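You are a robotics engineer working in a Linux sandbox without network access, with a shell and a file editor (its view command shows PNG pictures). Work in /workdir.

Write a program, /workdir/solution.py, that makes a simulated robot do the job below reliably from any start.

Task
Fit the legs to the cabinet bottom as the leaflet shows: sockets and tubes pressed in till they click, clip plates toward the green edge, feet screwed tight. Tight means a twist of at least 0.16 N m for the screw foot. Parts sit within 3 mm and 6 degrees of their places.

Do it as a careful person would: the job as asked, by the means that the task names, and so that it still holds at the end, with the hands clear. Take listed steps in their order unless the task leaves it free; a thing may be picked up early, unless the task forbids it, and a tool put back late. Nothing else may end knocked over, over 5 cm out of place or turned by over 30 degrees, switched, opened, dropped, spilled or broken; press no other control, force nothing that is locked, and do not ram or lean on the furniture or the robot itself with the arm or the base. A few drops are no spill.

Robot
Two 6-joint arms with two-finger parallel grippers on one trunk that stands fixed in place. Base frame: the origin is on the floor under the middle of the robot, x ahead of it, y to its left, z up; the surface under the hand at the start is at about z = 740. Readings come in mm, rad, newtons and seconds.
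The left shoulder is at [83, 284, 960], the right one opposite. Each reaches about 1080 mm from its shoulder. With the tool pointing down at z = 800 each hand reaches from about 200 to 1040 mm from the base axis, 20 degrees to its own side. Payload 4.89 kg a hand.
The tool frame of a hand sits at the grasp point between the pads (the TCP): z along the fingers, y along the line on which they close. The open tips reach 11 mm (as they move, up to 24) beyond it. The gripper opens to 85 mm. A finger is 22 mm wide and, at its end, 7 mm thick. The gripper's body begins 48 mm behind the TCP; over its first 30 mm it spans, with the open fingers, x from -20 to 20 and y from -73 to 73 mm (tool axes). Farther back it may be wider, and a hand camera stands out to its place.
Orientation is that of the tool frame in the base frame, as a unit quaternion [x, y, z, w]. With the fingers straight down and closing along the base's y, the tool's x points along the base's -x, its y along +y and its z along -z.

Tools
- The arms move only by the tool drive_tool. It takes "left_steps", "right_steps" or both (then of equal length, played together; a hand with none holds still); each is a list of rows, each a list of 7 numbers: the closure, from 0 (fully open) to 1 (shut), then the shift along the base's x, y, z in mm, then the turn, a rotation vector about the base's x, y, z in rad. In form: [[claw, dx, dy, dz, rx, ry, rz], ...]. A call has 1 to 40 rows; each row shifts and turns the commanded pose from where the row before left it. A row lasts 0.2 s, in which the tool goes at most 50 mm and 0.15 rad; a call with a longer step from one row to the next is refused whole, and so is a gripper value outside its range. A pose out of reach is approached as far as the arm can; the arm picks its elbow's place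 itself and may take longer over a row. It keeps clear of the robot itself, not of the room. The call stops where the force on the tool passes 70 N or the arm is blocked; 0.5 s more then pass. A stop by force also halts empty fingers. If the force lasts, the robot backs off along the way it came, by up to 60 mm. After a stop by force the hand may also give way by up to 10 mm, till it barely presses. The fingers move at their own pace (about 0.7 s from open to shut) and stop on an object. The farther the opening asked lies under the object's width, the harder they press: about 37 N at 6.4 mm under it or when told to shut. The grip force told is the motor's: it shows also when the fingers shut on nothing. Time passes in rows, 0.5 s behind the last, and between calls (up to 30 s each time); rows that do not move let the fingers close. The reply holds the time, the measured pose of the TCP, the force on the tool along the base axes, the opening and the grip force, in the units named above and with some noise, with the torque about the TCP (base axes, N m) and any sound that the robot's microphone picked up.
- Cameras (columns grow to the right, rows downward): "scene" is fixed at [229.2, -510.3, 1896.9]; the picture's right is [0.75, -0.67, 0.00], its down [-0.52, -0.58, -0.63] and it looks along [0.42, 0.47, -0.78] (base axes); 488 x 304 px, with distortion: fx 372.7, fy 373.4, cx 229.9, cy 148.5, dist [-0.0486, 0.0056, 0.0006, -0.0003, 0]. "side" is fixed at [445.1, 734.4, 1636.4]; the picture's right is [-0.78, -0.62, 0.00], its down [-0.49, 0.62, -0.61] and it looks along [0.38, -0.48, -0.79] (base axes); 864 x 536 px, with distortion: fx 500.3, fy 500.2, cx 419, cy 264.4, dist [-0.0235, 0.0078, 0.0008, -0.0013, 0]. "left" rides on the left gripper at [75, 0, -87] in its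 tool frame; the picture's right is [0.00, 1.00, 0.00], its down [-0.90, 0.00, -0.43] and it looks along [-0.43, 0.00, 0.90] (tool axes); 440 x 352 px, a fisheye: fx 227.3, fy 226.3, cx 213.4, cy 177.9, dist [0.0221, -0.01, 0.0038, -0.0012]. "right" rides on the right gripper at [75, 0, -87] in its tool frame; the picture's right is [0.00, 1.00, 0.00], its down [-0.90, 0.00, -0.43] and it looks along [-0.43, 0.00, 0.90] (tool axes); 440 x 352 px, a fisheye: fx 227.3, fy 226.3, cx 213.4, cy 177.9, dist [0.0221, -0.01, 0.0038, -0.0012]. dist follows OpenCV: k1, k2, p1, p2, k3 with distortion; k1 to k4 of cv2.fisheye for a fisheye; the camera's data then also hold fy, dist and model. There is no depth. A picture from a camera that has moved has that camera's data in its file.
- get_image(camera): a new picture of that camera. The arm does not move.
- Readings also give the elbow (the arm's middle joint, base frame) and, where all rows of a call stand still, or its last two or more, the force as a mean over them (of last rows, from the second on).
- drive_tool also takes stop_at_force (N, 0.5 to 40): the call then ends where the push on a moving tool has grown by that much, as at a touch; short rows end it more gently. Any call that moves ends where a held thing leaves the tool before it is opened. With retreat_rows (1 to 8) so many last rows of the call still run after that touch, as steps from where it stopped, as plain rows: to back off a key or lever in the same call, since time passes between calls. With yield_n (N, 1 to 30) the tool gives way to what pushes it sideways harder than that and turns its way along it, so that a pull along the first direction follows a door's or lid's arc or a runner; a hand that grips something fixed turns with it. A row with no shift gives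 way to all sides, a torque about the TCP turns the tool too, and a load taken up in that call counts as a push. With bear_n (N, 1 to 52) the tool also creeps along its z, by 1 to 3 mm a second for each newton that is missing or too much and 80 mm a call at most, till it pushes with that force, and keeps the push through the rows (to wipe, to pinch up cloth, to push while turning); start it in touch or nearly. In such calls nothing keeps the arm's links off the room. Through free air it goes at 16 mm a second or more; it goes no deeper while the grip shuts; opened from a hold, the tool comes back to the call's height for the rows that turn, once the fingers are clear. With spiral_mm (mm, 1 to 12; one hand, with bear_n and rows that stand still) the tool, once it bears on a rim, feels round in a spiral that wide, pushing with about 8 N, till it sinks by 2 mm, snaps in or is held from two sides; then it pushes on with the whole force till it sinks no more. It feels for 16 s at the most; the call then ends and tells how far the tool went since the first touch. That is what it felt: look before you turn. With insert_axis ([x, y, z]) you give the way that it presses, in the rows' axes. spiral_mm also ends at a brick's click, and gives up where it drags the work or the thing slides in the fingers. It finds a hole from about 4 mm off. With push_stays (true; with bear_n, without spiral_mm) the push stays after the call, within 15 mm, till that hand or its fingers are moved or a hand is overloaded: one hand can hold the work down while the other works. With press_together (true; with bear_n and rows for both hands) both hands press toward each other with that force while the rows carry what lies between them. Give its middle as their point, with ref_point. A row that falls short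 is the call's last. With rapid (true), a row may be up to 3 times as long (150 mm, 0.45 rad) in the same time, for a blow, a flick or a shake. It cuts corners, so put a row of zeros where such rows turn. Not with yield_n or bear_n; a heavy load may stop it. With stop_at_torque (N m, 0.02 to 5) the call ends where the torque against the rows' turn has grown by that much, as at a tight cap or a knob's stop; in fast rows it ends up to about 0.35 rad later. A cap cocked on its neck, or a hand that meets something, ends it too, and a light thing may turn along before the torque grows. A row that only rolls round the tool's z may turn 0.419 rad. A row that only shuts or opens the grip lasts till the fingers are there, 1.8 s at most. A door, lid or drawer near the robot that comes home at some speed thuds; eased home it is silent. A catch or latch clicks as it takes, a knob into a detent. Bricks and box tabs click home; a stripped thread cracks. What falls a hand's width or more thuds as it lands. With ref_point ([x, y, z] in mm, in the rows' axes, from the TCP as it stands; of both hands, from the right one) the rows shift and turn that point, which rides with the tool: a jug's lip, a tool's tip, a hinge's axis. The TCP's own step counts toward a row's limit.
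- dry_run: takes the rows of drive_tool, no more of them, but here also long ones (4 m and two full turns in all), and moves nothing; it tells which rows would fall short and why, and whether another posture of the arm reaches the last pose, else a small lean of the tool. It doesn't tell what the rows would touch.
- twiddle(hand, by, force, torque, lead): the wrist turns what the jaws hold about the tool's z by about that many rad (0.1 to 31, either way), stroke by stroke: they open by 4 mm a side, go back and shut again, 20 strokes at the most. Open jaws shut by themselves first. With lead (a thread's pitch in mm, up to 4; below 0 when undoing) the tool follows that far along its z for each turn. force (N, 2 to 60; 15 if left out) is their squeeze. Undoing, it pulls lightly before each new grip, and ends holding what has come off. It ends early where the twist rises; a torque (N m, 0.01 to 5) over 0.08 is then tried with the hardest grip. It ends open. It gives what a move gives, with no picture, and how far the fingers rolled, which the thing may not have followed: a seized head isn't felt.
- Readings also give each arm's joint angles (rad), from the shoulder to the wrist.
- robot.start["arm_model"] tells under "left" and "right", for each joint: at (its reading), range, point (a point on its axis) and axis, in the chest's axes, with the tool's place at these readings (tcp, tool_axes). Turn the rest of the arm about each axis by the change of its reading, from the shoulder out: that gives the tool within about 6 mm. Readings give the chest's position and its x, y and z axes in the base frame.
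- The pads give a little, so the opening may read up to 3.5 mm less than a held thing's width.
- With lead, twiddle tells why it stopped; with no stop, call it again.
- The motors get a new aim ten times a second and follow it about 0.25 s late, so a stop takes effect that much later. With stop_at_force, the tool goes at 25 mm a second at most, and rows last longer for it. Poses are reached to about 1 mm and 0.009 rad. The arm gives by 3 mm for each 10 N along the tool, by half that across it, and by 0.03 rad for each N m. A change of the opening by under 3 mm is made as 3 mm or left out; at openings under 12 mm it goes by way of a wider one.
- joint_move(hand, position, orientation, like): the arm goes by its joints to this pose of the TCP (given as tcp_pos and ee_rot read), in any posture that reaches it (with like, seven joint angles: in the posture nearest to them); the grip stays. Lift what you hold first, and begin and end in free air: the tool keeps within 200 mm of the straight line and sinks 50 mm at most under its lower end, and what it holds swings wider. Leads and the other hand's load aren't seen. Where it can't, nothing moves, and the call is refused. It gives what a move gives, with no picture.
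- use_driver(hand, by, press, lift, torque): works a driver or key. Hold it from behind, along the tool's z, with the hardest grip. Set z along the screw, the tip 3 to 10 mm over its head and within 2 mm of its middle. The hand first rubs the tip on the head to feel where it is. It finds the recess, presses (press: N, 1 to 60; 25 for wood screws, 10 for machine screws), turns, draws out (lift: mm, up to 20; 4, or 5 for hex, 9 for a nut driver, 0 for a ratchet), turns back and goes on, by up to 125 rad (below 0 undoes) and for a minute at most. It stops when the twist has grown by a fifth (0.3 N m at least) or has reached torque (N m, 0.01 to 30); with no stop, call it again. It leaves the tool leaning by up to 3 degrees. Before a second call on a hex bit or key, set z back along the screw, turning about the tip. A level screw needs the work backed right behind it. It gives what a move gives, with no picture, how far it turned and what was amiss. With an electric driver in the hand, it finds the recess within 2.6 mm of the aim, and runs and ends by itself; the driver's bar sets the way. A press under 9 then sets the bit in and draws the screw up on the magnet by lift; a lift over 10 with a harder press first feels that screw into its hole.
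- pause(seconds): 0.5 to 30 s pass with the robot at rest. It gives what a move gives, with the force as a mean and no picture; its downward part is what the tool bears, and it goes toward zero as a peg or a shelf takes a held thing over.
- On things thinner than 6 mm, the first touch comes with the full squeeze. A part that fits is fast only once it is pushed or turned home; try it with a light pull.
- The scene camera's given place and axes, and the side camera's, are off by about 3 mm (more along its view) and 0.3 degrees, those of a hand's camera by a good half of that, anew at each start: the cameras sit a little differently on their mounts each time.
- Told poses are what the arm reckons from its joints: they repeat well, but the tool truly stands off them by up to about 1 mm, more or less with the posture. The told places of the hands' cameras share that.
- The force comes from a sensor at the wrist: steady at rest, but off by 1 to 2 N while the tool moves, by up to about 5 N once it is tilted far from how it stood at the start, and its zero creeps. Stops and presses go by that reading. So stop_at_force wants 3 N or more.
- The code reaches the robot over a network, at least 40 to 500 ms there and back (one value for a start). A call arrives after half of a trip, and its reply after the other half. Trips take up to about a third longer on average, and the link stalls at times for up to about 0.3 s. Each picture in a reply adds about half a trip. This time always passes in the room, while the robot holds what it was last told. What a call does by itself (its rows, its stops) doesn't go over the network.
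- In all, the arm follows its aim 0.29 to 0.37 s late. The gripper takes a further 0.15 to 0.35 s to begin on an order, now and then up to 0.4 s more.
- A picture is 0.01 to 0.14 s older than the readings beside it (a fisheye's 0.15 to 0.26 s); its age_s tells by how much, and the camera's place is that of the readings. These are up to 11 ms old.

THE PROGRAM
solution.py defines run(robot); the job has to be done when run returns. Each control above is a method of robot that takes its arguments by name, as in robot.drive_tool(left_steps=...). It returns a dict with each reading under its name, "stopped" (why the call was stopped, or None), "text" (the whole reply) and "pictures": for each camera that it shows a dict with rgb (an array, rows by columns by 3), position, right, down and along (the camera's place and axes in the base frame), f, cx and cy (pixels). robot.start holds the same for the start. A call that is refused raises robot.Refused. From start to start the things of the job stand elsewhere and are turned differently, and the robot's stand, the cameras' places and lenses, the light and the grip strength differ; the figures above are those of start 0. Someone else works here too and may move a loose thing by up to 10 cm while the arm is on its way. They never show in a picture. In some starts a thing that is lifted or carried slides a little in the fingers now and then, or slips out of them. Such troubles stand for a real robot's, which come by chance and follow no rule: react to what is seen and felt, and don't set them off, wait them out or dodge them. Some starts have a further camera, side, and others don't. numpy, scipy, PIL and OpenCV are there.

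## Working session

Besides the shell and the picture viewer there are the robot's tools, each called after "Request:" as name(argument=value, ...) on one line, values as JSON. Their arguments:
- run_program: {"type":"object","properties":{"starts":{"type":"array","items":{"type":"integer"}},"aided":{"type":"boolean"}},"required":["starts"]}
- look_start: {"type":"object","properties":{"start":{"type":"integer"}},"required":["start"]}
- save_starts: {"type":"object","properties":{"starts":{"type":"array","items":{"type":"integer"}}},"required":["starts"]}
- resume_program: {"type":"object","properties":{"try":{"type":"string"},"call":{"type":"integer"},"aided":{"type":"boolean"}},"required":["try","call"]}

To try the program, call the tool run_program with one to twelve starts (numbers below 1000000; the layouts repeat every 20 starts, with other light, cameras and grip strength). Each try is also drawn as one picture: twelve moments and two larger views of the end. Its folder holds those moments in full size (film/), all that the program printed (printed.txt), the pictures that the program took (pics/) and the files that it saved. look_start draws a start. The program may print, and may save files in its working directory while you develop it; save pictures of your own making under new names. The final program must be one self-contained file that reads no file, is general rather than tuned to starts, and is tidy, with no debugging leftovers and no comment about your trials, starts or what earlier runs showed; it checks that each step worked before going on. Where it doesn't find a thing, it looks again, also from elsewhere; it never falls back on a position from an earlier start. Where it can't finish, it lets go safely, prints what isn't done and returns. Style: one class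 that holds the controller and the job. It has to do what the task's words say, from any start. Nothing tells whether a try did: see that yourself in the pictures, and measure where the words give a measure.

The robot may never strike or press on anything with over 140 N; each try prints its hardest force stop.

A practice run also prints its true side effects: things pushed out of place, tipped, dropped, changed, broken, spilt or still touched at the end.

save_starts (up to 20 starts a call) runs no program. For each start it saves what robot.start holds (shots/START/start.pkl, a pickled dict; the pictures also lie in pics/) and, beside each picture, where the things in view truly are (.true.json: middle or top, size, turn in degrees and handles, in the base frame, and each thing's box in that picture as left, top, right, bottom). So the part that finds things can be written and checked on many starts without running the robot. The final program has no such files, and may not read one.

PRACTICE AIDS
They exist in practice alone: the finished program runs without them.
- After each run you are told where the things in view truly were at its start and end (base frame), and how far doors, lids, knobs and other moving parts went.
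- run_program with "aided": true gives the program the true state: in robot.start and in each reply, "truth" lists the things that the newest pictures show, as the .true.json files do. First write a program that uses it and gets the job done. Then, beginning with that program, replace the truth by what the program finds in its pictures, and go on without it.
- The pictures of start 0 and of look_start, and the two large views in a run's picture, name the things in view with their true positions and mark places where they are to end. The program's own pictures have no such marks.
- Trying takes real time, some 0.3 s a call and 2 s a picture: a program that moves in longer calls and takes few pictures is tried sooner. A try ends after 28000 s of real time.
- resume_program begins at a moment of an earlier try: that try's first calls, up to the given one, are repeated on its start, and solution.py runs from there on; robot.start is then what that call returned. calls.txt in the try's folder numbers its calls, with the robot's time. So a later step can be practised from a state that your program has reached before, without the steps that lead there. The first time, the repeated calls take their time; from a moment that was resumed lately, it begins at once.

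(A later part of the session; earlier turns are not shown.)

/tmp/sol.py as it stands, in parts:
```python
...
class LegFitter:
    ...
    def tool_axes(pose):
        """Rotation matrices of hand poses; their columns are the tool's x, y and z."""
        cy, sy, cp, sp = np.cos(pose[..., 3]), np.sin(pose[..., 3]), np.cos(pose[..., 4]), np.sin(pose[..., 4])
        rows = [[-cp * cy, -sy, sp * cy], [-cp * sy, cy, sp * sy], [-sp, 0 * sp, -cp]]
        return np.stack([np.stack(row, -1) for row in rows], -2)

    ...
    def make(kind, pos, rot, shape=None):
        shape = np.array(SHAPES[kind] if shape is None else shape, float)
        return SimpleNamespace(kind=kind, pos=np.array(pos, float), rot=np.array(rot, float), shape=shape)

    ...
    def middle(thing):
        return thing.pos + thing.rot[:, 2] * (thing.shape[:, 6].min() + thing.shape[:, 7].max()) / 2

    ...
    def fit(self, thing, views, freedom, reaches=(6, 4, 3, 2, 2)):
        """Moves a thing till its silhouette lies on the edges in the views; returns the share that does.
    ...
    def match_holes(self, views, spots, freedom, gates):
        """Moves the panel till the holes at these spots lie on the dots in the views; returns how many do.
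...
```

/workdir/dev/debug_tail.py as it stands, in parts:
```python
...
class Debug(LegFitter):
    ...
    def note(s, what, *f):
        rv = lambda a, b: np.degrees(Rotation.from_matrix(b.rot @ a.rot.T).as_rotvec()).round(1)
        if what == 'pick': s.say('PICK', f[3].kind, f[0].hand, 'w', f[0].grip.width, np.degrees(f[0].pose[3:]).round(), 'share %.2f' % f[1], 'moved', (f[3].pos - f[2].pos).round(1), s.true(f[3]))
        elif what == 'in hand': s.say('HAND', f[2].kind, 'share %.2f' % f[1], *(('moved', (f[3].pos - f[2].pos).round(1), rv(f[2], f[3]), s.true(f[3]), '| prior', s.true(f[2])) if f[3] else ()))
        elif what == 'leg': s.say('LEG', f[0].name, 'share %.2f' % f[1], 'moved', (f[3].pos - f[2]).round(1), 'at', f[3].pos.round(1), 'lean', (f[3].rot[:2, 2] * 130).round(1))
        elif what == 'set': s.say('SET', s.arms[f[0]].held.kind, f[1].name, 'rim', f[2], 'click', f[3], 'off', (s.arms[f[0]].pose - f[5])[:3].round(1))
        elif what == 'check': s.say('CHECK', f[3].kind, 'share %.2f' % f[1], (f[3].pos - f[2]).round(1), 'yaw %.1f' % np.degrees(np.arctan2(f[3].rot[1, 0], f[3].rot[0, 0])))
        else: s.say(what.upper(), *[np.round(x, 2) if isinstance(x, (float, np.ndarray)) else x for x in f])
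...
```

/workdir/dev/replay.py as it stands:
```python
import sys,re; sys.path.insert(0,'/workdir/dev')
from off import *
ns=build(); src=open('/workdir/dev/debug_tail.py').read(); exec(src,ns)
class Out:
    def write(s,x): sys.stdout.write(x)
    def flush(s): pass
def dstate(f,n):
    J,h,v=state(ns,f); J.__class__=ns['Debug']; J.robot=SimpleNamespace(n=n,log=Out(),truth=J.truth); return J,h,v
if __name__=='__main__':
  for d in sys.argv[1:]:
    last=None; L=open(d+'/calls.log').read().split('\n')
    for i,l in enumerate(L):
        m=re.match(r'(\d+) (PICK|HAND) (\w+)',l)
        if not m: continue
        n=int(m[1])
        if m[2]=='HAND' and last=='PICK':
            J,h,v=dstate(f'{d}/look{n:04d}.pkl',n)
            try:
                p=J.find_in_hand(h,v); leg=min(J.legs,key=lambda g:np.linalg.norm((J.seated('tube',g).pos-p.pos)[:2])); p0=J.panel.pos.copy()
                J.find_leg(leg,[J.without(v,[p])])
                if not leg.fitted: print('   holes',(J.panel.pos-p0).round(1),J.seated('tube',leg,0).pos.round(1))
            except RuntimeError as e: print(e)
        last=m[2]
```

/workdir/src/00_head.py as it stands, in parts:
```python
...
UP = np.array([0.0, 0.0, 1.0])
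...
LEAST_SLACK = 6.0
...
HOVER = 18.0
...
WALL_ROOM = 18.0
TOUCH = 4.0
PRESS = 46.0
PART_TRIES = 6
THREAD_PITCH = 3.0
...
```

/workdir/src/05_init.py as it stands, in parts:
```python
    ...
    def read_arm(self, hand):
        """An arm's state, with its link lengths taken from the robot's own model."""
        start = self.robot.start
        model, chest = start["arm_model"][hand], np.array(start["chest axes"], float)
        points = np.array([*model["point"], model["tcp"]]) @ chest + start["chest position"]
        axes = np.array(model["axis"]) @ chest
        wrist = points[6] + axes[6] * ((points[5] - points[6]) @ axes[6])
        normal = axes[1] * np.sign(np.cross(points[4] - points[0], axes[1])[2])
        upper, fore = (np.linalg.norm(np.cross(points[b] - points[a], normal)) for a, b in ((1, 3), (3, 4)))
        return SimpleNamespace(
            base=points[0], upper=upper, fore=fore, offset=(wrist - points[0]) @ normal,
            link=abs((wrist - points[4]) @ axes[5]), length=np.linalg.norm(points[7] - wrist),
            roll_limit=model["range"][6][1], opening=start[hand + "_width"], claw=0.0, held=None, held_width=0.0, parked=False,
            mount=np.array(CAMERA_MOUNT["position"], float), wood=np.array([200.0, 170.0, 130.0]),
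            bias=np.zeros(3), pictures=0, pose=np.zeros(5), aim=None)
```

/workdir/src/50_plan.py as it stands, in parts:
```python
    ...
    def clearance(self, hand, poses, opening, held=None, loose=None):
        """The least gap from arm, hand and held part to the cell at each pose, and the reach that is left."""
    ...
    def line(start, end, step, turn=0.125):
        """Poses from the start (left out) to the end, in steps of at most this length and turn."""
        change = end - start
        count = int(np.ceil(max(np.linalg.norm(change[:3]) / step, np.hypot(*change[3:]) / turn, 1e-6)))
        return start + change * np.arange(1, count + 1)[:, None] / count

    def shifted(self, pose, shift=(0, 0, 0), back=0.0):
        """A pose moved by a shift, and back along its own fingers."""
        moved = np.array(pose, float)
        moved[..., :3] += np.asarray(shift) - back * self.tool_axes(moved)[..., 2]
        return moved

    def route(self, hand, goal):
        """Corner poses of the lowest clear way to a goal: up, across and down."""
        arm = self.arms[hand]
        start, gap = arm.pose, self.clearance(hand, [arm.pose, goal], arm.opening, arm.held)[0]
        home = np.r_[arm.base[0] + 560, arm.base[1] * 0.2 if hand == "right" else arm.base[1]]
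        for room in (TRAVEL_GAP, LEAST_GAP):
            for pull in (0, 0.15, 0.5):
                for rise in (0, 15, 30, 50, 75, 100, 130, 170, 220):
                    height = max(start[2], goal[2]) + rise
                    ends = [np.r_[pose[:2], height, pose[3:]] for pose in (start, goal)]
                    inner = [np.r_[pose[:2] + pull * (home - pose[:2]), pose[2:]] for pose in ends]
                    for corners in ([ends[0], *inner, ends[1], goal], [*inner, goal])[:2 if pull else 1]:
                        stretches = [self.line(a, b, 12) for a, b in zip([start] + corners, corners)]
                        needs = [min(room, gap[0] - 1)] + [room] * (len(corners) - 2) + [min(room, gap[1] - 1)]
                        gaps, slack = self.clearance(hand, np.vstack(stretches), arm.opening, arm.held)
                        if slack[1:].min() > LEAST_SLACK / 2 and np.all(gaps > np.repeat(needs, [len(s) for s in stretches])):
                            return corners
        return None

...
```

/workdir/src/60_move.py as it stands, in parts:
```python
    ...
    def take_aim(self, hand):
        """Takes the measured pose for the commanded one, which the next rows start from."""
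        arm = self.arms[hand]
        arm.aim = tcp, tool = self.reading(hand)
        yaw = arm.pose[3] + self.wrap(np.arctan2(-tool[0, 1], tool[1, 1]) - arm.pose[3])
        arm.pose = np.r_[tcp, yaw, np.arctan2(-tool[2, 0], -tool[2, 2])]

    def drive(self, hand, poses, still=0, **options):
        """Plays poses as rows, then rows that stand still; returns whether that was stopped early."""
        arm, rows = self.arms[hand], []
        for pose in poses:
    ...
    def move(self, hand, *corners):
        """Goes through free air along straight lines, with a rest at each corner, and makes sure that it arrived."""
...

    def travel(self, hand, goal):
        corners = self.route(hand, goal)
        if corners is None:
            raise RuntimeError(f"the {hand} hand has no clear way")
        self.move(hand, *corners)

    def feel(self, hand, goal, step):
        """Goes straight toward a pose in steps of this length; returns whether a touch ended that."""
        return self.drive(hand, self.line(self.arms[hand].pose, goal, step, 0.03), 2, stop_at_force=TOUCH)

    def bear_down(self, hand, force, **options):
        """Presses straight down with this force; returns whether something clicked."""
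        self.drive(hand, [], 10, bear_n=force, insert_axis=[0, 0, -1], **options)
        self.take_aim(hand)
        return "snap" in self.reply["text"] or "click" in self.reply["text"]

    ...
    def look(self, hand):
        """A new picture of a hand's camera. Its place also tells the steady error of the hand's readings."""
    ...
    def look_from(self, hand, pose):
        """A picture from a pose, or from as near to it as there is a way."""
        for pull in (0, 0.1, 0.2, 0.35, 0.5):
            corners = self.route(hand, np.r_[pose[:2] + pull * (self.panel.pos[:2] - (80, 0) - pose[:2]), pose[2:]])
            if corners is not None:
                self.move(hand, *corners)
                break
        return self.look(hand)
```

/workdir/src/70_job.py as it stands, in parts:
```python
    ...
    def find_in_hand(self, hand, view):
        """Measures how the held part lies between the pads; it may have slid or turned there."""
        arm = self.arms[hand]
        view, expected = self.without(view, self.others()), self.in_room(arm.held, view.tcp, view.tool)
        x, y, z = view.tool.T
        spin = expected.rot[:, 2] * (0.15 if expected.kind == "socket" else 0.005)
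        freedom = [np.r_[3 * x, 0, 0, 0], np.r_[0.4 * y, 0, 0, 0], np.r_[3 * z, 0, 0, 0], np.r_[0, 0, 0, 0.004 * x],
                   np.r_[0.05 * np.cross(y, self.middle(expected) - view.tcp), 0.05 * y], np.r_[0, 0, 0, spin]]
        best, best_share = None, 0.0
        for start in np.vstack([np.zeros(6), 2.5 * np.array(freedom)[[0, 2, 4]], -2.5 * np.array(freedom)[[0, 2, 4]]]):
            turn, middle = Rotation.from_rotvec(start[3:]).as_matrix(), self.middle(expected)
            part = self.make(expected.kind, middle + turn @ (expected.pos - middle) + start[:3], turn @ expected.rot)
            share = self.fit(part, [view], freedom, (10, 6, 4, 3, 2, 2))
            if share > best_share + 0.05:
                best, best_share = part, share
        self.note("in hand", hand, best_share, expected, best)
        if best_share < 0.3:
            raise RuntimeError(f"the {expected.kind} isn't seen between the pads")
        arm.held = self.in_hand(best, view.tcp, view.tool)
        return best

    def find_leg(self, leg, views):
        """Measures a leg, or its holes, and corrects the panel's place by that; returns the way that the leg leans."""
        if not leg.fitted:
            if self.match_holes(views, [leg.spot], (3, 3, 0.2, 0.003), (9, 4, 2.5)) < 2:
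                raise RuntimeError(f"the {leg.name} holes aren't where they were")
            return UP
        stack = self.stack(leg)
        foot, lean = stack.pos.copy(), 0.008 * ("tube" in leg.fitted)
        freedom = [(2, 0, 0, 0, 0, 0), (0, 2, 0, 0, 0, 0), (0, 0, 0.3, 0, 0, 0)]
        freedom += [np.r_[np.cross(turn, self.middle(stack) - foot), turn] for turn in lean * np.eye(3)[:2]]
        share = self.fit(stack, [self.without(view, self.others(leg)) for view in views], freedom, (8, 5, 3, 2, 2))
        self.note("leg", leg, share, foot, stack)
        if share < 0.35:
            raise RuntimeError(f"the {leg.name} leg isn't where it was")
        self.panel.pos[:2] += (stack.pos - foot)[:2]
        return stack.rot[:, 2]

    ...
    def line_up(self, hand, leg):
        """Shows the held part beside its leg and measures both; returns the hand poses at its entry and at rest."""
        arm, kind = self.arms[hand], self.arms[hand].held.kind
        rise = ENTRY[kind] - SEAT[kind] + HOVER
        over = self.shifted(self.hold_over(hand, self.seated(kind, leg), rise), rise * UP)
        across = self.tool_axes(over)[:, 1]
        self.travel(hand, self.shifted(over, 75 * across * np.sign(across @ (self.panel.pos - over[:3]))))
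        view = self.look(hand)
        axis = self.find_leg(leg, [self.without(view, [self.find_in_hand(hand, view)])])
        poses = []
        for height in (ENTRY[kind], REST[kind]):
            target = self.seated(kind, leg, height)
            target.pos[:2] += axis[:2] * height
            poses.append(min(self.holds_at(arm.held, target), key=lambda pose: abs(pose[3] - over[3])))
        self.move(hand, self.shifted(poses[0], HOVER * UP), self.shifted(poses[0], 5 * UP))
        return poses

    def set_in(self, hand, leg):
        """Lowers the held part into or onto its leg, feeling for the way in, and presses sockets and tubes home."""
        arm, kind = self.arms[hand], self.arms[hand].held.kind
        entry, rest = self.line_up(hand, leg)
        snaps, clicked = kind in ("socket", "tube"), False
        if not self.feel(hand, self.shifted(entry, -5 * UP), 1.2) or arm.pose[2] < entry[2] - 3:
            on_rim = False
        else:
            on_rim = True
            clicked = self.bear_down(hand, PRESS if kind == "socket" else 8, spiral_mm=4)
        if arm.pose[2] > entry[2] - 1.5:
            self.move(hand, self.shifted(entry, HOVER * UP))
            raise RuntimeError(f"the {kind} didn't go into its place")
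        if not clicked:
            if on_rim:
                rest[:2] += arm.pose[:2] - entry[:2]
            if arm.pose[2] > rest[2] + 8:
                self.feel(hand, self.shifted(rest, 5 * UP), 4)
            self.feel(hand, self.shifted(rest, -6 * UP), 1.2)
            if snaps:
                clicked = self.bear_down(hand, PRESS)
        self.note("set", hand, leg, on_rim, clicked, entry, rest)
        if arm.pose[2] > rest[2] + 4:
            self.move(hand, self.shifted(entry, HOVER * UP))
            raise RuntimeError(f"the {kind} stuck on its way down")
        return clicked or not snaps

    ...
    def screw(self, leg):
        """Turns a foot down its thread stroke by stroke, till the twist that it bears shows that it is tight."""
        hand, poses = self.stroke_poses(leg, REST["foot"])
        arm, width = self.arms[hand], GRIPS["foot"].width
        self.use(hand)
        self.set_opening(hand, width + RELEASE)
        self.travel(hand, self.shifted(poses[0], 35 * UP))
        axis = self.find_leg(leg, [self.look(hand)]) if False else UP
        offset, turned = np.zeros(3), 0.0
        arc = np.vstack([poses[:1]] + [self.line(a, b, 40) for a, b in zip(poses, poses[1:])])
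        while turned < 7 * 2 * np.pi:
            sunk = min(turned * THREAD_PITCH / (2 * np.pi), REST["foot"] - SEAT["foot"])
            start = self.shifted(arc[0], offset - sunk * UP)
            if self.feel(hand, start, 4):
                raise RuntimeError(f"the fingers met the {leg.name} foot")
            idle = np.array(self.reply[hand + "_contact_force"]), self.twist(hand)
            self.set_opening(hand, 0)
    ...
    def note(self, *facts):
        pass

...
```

```bash
cd /workdir; python3 - <<'E'
p='src/60_move.py'; s=open(p).read()
a=s.index('    def feel('); b=s.index('    def bear_down(')
s=s[:a]+'''    def force(self, hand):
        return np.array(self.reply[hand + "_contact_force"], float)

    def feel(self, hand, goal, step):
        """Goes straight toward a pose in steps of this length; returns whether a touch ended that."""
        arm = self.arms[hand]
        start, way = arm.pose, goal - arm.pose
        touched = self.drive(hand, self.line(start, goal, step, 0.03), 2, stop_at_force=TOUCH)
        if touched and "row's line" in self.reply["text"]:
            arm.pose = start + way * np.clip((arm.pose - start)[:3] @ way[:3] / max(way[:3] @ way[:3], 1e-6), 0, 1)
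            arm.aim = arm.pose[:3], self.tool_axes(arm.pose)
        return touched

    def lower(self, hand, drop, step):
        """Goes down by this shift, giving way to what pushes sideways; returns whether it came to bear on something."""
        arm, idle = self.arms[hand], self.force(hand)
        goal, stalls = self.shifted(arm.pose, drop), 0
        while stalls < 2:
            height = arm.pose[2]
            if not self.feel(hand, goal, step):
                return False
            push = (self.force(hand) - idle) * [1, 1, 0]
            if np.linalg.norm(push) < 1.2:
                break
            give = push / max(SIDE_STIFFNESS, np.linalg.norm(push))
            goal = self.shifted(goal, give)
            self.drive(hand, [self.shifted(arm.pose, give)], 2)
            stalls += height - arm.pose[2] < 0.8
        return True

'''+s[b:]
open(p,'w').write(s)
p='src/00_head.py'; s=open(p).read()
s=s.replace('TOUCH = 4.0\n','TOUCH = 4.0\nSIDE_STIFFNESS = 6.7\n'); open(p,'w').write(s)
p='src/05_init.py'; s=open(p).read()
s=s.replace('pictures=0,','level=None, pictures=0,'); open(p,'w').write(s)
p='src/70_job.py'; s=open(p).read()
a=s.index('        freedom = [np.r_[3 * x'); b=s.index('        self.note("in hand"')
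s=s[:a]+'''        middle = self.middle(expected)
        slides = np.array([np.r_[3 * x, 0, 0, 0], np.r_[3 * z, 0, 0, 0], np.r_[0.06 * np.cross(y, middle - view.tcp), 0.06 * y]])
        play = [np.r_[0.3 * y, 0, 0, 0], np.r_[0, 0, 0, 0.003 * x], np.r_[0, 0, 0, spin]]
        best = self.make(expected.kind, expected.pos, expected.rot)
        best_share = self.fit(best, [view], [*(0.03 * slides), *play], (6, 4, 3, 2, 2))
        self.still = best_share
        for start in (0 * slides[0], *(2.5 * slides), *(-2.5 * slides)):
            turn = Rotation.from_rotvec(start[3:]).as_matrix()
            part = self.make(expected.kind, middle + turn @ (expected.pos - middle) + start[:3], turn @ expected.rot)
            share = self.fit(part, [view], [*slides, *play], (10, 6, 4, 3, 2, 2))
            if share > max(best_share + 0.03, self.still + 0.15):
                best, best_share = part, share
'''+s[b:]
s=s.replace('''    def find_leg(self, leg, views):''','''    def find_leg(self, hand, leg, views):''')
s=s.replace('''        if not leg.fitted:
            if self.match_holes(views, [leg.spot], (3, 3, 0.2, 0.003), (9, 4, 2.5)) < 2:
                raise RuntimeError(f"the {leg.name} holes aren't where they were")
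            return UP
''','''        arm = self.arms[hand]
        self.panel.pos[2] = arm.level or self.panel.pos[2]
        if not leg.fitted:
            if self.match_holes(views, [leg.spot], (3, 3, 1, 0.003), (9, 4, 2.5)) < 2:
                raise RuntimeError(f"the {leg.name} holes aren't where they were")
            arm.level = self.panel.pos[2]
            return UP
''')
s=s.replace('''        across = self.tool_axes(over)[:, 1]
        self.travel(hand, self.shifted(over, 75 * across * np.sign(across @ (self.panel.pos - over[:3]))))
        view = self.look(hand)
        axis = self.find_leg(leg, [''','''        across = self.tool_axes(over)[:, 1]
        across *= np.sign(across @ (self.panel.pos - over[:3]))
        back = (arm.base - over[:3]) * [1, 1, 0] / np.linalg.norm((arm.base - over[:3])[:2])
        self.travel(hand, *(self.shifted(over, side * across + pull * back) for pull in (0, 30, 60) for side in (75, -75)))
        view = self.look(hand)
        axis = self.find_leg(hand, leg, [''')
s=s.replace('''        self.move(hand, self.shifted(poses[0], HOVER * UP), self.shifted(poses[0], 5 * UP))''','''        self.travel(hand, self.shifted(poses[0], HOVER * UP))
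        self.move(hand, self.shifted(poses[0], 5 * UP))''')
a=s.index('        snaps, clicked = kind in'); b=s.index('        self.note("set"')
s=s[:a]+'''        snaps, clicked = kind in ("socket", "tube"), False
        way = (rest - entry)[:3] / (entry[2] - rest[2])
        on_rim = self.lower(hand, 10 * way, 1.2) and arm.pose[2] > entry[2] - 3
        if on_rim:
            clicked = self.bear_down(hand, PRESS if kind == "socket" else 8, spiral_mm=4)
        if arm.pose[2] > entry[2] - 2:
            self.move(hand, self.shifted(entry, HOVER * UP))
            raise RuntimeError(f"the {kind} didn't go into its place")
        if not clicked:
            if arm.pose[2] > rest[2] + 8:
                self.lower(hand, (arm.pose[2] - rest[2] - 5) * way, 3)
            self.lower(hand, min(arm.pose[2] - rest[2] + 8, 16) * way, 1.2)
            if snaps:
                clicked = self.bear_down(hand, PRESS)
'''+s[b:]
s=s.replace("        axis = self.find_leg(leg, [self.look(hand)]) if False else UP\n","")
open(p,'w').write(s)
p='src/60_move.py'; s=open(p).read()
s=s.replace('''    def travel(self, hand, goal):
        corners = self.route(hand, goal)
        if corners is None:
            raise RuntimeError(f"the {hand} hand has no clear way")
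        self.move(hand, *corners)
''','''    def travel(self, hand, *goals):
        """Goes to the first of these poses that there is a clear way to."""
        for goal in goals:
            corners = self.route(hand, goal)
            if corners is not None:
                return self.move(hand, *corners)
        raise RuntimeError(f"the {hand} hand has no clear way")
''')
s=s.replace('''        for pull in (0, 0.1, 0.2, 0.35, 0.5):
            corners = self.route(hand, np.r_[pose[:2] + pull * (self.panel.pos[:2] - (80, 0) - pose[:2]), pose[2:]])
            if corners is not None:
                self.move(hand, *corners)
                break
''','''        inward = (self.panel.pos - (120, 0, 0) - pose[:3]) * [1, 1, 0]
        self.travel(hand, *(self.shifted(pose, pull * inward) for pull in (0, 0.1, 0.2, 0.35, 0.5)), self.arms[hand].pose)
''')
open(p,'w').write(s)
p='src/50_plan.py'; s=open(p).read()
s=s.replace('''        start, gap = arm.pose, self.clearance(hand, [arm.pose, goal], arm.opening, arm.held)[0]
''','''        start, (gap, slack) = arm.pose, self.clearance(hand, [arm.pose, goal], arm.opening, arm.held)
        if slack[1] < LEAST_SLACK / 2 or gap[1] < min(gap[0], 1):
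            return None
''')
open(p,'w').write(s)
p='dev/debug_tail.py'; s=open(p).read()
s=s.replace("'share %.2f' % f[1], *(('moved', (f[3].pos - f[2].pos)","'share %.2f/%.2f' % (s.still, f[1]), *(('moved', (f[3].pos - f[2].pos)")
open(p,'w').write(s)
p='dev/replay.py'; s=open(p).read(); s=s.replace('J.find_leg(leg,','J.arms[h].level=getattr(J.arms[h],"level",None); J.find_leg(h,leg,'); open(p,'w').write(s)
E
python3 dev/replay.py runs/010_start0 runs/010_start8; ./mk.sh
```

```text
42 HAND socket share 0.21/0.92 moved [ 1.3 -0.1  0.4] [-0.  -0.1  0.3] err [ 1.3 -0.7  0.3] yaw 0.4 tilt 0.5/0 | prior err [ 0.  -0.6 -0.1] yaw 0.1 tilt 0.5/0
   holes [ 1.  -0.1 -0.3] [877.9 364.4 758.4]
59 HAND socket share 0.26/0.97 moved [ 1.6 -0.1 -0.1] [-0.   0.1  0.2] err [ 1.9 -0.1 -0.2] yaw 0.2 tilt 0.3/0 | prior err [ 0.2  0.  -0.1] yaw 0.0 tilt 0.2/0
   holes [-0.3 -0.4 -0.2] [713.5 364.3 758.5]
42 HAND socket share 0.68/0.68 moved [0.1 0.1 0. ] [ 0.  -0.   0.8] err [-0.4 -0.4  0.9] yaw 1.0 tilt 0.2/0 | prior err [-0.4 -0.4  0.9] yaw 0.2 tilt 0.2/0
   holes [-0.4 -1.2 -0.3] [877.  364.2 759.1]
59 HAND socket share 0.85/0.85 moved [ 0. -0. -0.] [-0.  -0.   0.3] err [ 0.1 -0.7  1.4] yaw 0.2 tilt 0.2/0 | prior err [ 0.1 -0.6  1.4] yaw -0.0 tilt 0.2/0
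   holes [-0.1  0.1 -0.5] [712.8 364.1 758.9]
106 HAND socket share 0.37/0.93 moved [1.1 0.  0.1] [ 0.  -0.2  0. ] err [1.8 0.8 0.9] yaw 0.1 tilt 0.5/0 | prior err [0.8 0.8 0.8] yaw 0.1 tilt 0.3/0
   holes [ 0.7 -0.5  0.2] [878.  -14.6 759.6]
123 HAND socket share 0.28/0.89 moved [ 1.2 -0.1  0.3] [ 0.  -0.2 -0.4] err [2.5 0.4 1.5] yaw -0.3 tilt 0.3/0 | prior err [1.3 0.4 1.1] yaw 0.1 tilt 0.2/0
   holes [-0.4  0.4  0.3] [713.8 -14.7 759.7]
141 HAND tube share 0.42/0.79 moved [2.  0.  1.4] [-0. -1. -0.] err [-0.1 -0.6  0.2] yaw -0.0 tilt 1.0/0 | prior err [-1.  -0.6 -1.2] yaw 0.0 tilt 0.2/0
141 LEG rear left share 0.91 moved [-0.3 -2.  -0.1] at [876.8 363.6 759.4] lean [0. 0.]
161 HAND tube share 0.58/0.91 moved [1.9 0.3 1.3] [ 0.1 -1.   0. ] err [-0.7 -0.3  0.6] yaw 0.0 tilt 1.1/1 | prior err [-1.5 -0.4 -0.7] yaw 0.0 tilt 0.5/1
161 LEG front left share 0.88 moved [ 0.7  1.4 -0.1] at [713.2 364.2 759.4] lean [0. 0.]
182 HAND tube share 0.59/0.86 moved [ 0.6 -0.2  3.1] [ 0.  -0.7 -0. ] err [-0.3  0.1  2.3] yaw -0.0 tilt 0.7/0 | prior err [-0.1  0.3 -0.7] yaw -0.0 tilt 0.1/0
182 LEG rear right share 0.93 moved [-0.6 -0.  -0. ] at [877.2 -15.7 759.4] lean [0. 0.]
202 HAND tube share 0.62/0.93 moved [0.2 0.3 2.9] [ 0.4 -1.   0. ] err [-0.5  0.1  2.7] yaw -0.0 tilt 1.4/0 | prior err [ 0.3  0.3 -0.2] yaw -0.0 tilt 0.3/0
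202 LEG front right share 0.94 moved [ 0.8  0.9 -0. ] at [713.7 -14.9 759.4] lean [0. 0.]
223 HAND clip share 0.43/0.58 moved [ 2.  -0.  -3.3] [ 0.   3.7 -0. ] err [ 2.6 -0.1 -1. ] yaw -0.2 tilt 3.7/0 | prior err [ 0.1 -0.1  1.9] yaw -0.1 tilt 0.2/0
223 LEG front left share 0.88 moved [ 1.9 -1.  -0.1] at [714.4 364.3 759.4] lean [-0.9 -0.2]
1268 solution.py
```

```bash
cd /workdir && ls && cat mk.sh && wc -l src/*.py dev/*.py && cat src/00_head.py src/05_init.py src/10_geom.py
```

```text
dev
mk.sh
pics
runs
shots
solution.py
src
start0
#!/bin/sh
cd /workdir; cat src/*.py > solution.py
if [ "$1" = clean ]; then printf '\n\ndef run(robot):\n    LegFitter(robot).run()\n' >> solution.py; else cat dev/debug_tail.py >> solution.py; fi
python3 -c "import ast;ast.parse(open('solution.py').read())"; wc -l solution.py
   84 src/00_head.py
   28 src/05_init.py
   67 src/10_geom.py
  165 src/20_see.py
   75 src/30_panel.py
  124 src/40_parts.py
  174 src/50_plan.py
  143 src/60_move.py
  368 src/70_job.py
   48 dev/base.py
   40 dev/debug_tail.py
   40 dev/geo.py
   13 dev/grid.py
   19 dev/mont.py
   71 dev/off.py
   23 dev/replay.py
   56 dev/shapes.py
 1538 total
"""Fits four legs to a cabinet bottom: sockets, tubes, kickboard clips, feet.

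Lengths are in mm, angles in rad, forces in N. A hand pose is [x, y, z, yaw, pitch]: the jaws close along a level
line, yaw turns the hand about the vertical and pitch leans the fingers forward. A part's frame has its origin
under it on its axis, with z along that axis.
"""
from types import SimpleNamespace

import cv2
import numpy as np
from scipy.spatial.transform import Rotation

UP = np.array([0.0, 0.0, 1.0])
DEG = np.pi / 180
HANDS = ("left", "right")
TABLE_GUESS = 740.0
FULL_OPENING = 85.0
CAMERA_MOUNT = {"position": (75, 0, -87), "right": (0, 1, 0), "down": (-0.9, 0, -0.43), "along": (-0.43, 0, 0.9)}
EDGE_BIAS = 0.2
LEAST_GAP = 2.5
TRAVEL_GAP = 14.0
FLOOR_BONUS = 10.0
TIP_GAP = 2.0
LEAST_SLACK = 6.0
APPROACH = 70.0
LEAVE = 50.0
LIFT = 25.0
RELEASE = 18.0
HOVER = 18.0
GRASP_PITCHES = np.array([-65, -55, -45, -35, -25, -15, -8, 0, 5, 10, 15, 20, 25, 30, 35, 40, 45, 50, 55, 60, 65]) * DEG
MOST_PITCH = 68 * DEG
WALL_ROOM = 18.0
TOUCH = 4.0
SIDE_STIFFNESS = 6.7
PRESS = 46.0
PART_TRIES = 6
THREAD_PITCH = 3.0
TIGHT = 0.24
# Hand poses over the table on the left of the panel, in the panel's frame; mirrored for its right.
SURVEY_POSES = np.array([(-60, 110, 272, 0, 0), (-34, 305, 242, 0, 0), (26, 325, 232, 90 * DEG, 0),
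                         (96, 355, 232, 0, 10 * DEG), (26, 345, 232, -90 * DEG, 0)])
LEAFLET_LEAN = 27 * DEG
LEAFLET_HEIGHT = 310.0

# The cabinet bottom in its own frame: origin in the middle of its top face, green edge toward -x.
PANEL_HALF = np.array([133.0, 250.0])
PANEL_THICKNESS = 18.0
GREEN_WIDTH = 6.0
LEG_SPOTS = {"rear left": (83.0, 190.0), "front left": (-81.0, 190.0),
             "rear right": (83.0, -190.0), "front right": (-81.0, -190.0)}
PEG_PATTERN = np.array([[20.0, 20.0], [-20.0, 20.0], [-20.0, -20.0], [20.0, -20.0]])

# The parts in the leaflet's order, and their heights over the panel's top: where each first meets its leg, how far it
# then sinks without force and where it ends.
ENTRY = {"socket": 0.0, "tube": 30.0, "clip": 130.0, "foot": 130.0}
REST = {"socket": -6.0, "tube": 7.0, "clip": 30.0, "foot": 122.0}
SEAT = {"socket": -10.0, "tube": 6.0, "clip": 30.0, "foot": 110.0}

# The pads close on the anchor, where the part has that width, and go past it by the bite, but not under the ledge.
# The hand stands at this yaw to the part or whole steps from it. The grips on its ring only move a clip about.
GRIPS = {
    "socket": SimpleNamespace(anchor=(0, 0, 29), width=41.5, bite=18, ledge=13, yaw=0, step=90 * DEG),
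    "tube": SimpleNamespace(anchor=(0, 0, 100), width=33.5, bite=17, ledge=0, yaw=0, step=10 * DEG),
    "clip": SimpleNamespace(anchor=(-28, 0, 9), width=44, bite=18, ledge=0, yaw=0, step=180 * DEG),
    "foot": SimpleNamespace(anchor=(0, 0, 33), width=56, bite=13, ledge=0, yaw=0, step=10 * DEG),
}
RING_GRIPS = (SimpleNamespace(anchor=(0, 0, 9), width=40, bite=18, ledge=0, yaw=0, step=180 * DEG),
              SimpleNamespace(anchor=(-21, 0, 15), width=18, bite=5, ledge=0, yaw=90 * DEG, step=180 * DEG))

# Shapes are unions of rounded boxes: x, y, yaw, half length, half width, corner radius, bottom, top.
SHAPES = {
    "panel": [(0, 0, 0, *PANEL_HALF, 0, -PANEL_THICKNESS, 0)],
    "socket": [(0, 0, 0, 27.9, 27.9, 0, 10, 13), (0, 0, 0, 0, 0, 19.9, 13, 40)]
    + [(x, y, 0, 0, 0, 3, 0, 10) for x, y in PEG_PATTERN],
    "tube": [(0, 0, 0, 0, 0, 16.3, 0, 122.6)],
    "clip": [(-28.2, 0, 0, 2.2, 21.9, 0, 0, 17.5), (-22, 0, 0, 5, 9.3, 0, 0, 17.5)]
    + [(18.7 * np.cos(a), 18.7 * np.sin(a), a, 1.7, 5.4, 0, 0, 17.5) for a in np.arange(60, 301, 30) * DEG],
    "foot": [(0, 0, 0, 0, 0, 27.8, 28, 40), (0, 0, 0, 0, 0, 19.9, 0, 28)],
}


class LegFitter:
    """Controller and job in one: it sees with the hand cameras, plans with a model of the cell and feels its way."""

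    def __init__(self, robot):
        self.robot = robot
        self.reply = robot.start
        self.table = TABLE_GUESS
        self.table_span = self.panel = None
        self.walls, self.stands, self.loose = [], [], []
        self.surveyed = False
        self.legs = [SimpleNamespace(name=name, spot=np.array(spot), fitted=[]) for name, spot in LEG_SPOTS.items()]
        self.arms = {hand: self.read_arm(hand) for hand in HANDS}
        for hand in HANDS:
            self.take_aim(hand)

    def read_arm(self, hand):
        """An arm's state, with its link lengths taken from the robot's own model."""
        start = self.robot.start
        model, chest = start["arm_model"][hand], np.array(start["chest axes"], float)
        points = np.array([*model["point"], model["tcp"]]) @ chest + start["chest position"]
        axes = np.array(model["axis"]) @ chest
        wrist = points[6] + axes[6] * ((points[5] - points[6]) @ axes[6])
        normal = axes[1] * np.sign(np.cross(points[4] - points[0], axes[1])[2])
        upper, fore = (np.linalg.norm(np.cross(points[b] - points[a], normal)) for a, b in ((1, 3), (3, 4)))
        return SimpleNamespace(
            base=points[0], upper=upper, fore=fore, offset=(wrist - points[0]) @ normal,
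            link=abs((wrist - points[4]) @ axes[5]), length=np.linalg.norm(points[7] - wrist),
            roll_limit=model["range"][6][1], opening=start[hand + "_width"], claw=0.0, held=None, held_width=0.0, parked=False,
            mount=np.array(CAMERA_MOUNT["position"], float), wood=np.array([200.0, 170.0, 130.0]),
            bias=np.zeros(3), level=None, pictures=0, pose=np.zeros(5), aim=None)

    # ------------------------------------------------------------------ geometry

    @staticmethod
    def about_z(angle):
        c, s = np.cos(angle), np.sin(angle)
        return np.array([[c, -s, 0.0], [s, c, 0.0], [0.0, 0.0, 1.0]])

    @staticmethod
    def wrap(angle, period=2 * np.pi):
        return (angle + period / 2) % period - period / 2

    @staticmethod
    def tool_axes(pose):
        """Rotation matrices of hand poses; their columns are the tool's x, y and z."""
        cy, sy, cp, sp = np.cos(pose[..., 3]), np.sin(pose[..., 3]), np.cos(pose[..., 4]), np.sin(pose[..., 4])
        rows = [[-cp * cy, -sy, sp * cy], [-cp * sy, cy, sp * sy], [-sp, 0 * sp, -cp]]
        return np.stack([np.stack(row, -1) for row in rows], -2)

    @staticmethod
    def tip_reach(opening):
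        """How far the fingertips stand beyond the TCP."""
        return np.sqrt(57.0 ** 2 - (opening / 2 - 6.5) ** 2) - 33.3

    @staticmethod
    def make(kind, pos, rot, shape=None):
        shape = np.array(SHAPES[kind] if shape is None else shape, float)
        return SimpleNamespace(kind=kind, pos=np.array(pos, float), rot=np.array(rot, float), shape=shape)

    def corners(self, box, sides=32):
        """Vertices of one rounded box of a shape."""
        x, y, yaw, half_x, half_y, radius, bottom, top = box
        count = sides if radius else 4
        angle = (np.arange(count) + 0.5) * 2 * np.pi / count
        ring = np.stack([np.cos(angle), np.sin(angle), 0 * angle], 1)
        ring = (np.sign(ring) * [half_x, half_y, 0] + radius * ring) @ self.about_z(yaw).T + [x, y, 0]
        return np.vstack([ring + bottom * UP, ring + top * UP])

    @staticmethod
    def distance(thing, points):
        """Signed distance from points to a thing."""
        local = (points - thing.pos) @ thing.rot
        nearest = np.inf
        for x, y, yaw, half_x, half_y, radius, bottom, top in thing.shape:
            dx, dy = local[..., 0] - x, local[..., 1] - y
            u = np.abs(dx * np.cos(yaw) + dy * np.sin(yaw)) - half_x
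            v = np.abs(dy * np.cos(yaw) - dx * np.sin(yaw)) - half_y
            side = np.hypot(np.maximum(u, 0), np.maximum(v, 0)) + np.minimum(np.maximum(u, v), 0) - radius
            end = np.abs(local[..., 2] - (bottom + top) / 2) - (top - bottom) / 2
            gap = np.hypot(np.maximum(side, 0), np.maximum(end, 0)) + np.minimum(np.maximum(side, end), 0)
            nearest = np.minimum(nearest, gap)
        return nearest

    @staticmethod
    def middle(thing):
        return thing.pos + thing.rot[:, 2] * (thing.shape[:, 6].min() + thing.shape[:, 7].max()) / 2

    def jaws(self, tcp, tool, opening):
        """The gripper as its camera sees it, extruded along the closing line: four boxes of fingertips, then links."""
        gap, tip = opening / 2, self.tip_reach(opening)
        half = [(tip - 19, 6.6, 13.3, 3.7, gap - 0.1, gap + 6.2), (tip - 26.3, 7, 11, 3, gap + 5, gap + 10),
                (tip - 46, 11, 7, 0, gap, gap + 15), (-78, 12, 27, 0, gap + 8, 56 + 0.22 * opening)]
        half += [(z, 19, 5, 0, y - 5, y + 8) for z, y in np.linspace([tip - 54, gap + 4], [-72, 16], 4)]
        half += [(-75, 20, 21, 0, 0, 30)]
        shape = [(0, z, 0, wide, long, radius, *sorted((side * inner, side * outer)))
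                 for z, wide, long, radius, inner, outer in half for side in (-1, 1)]
        return self.make("jaws", tcp, tool[:, [0, 2, 1]] * [1, 1, -1], shape)
```

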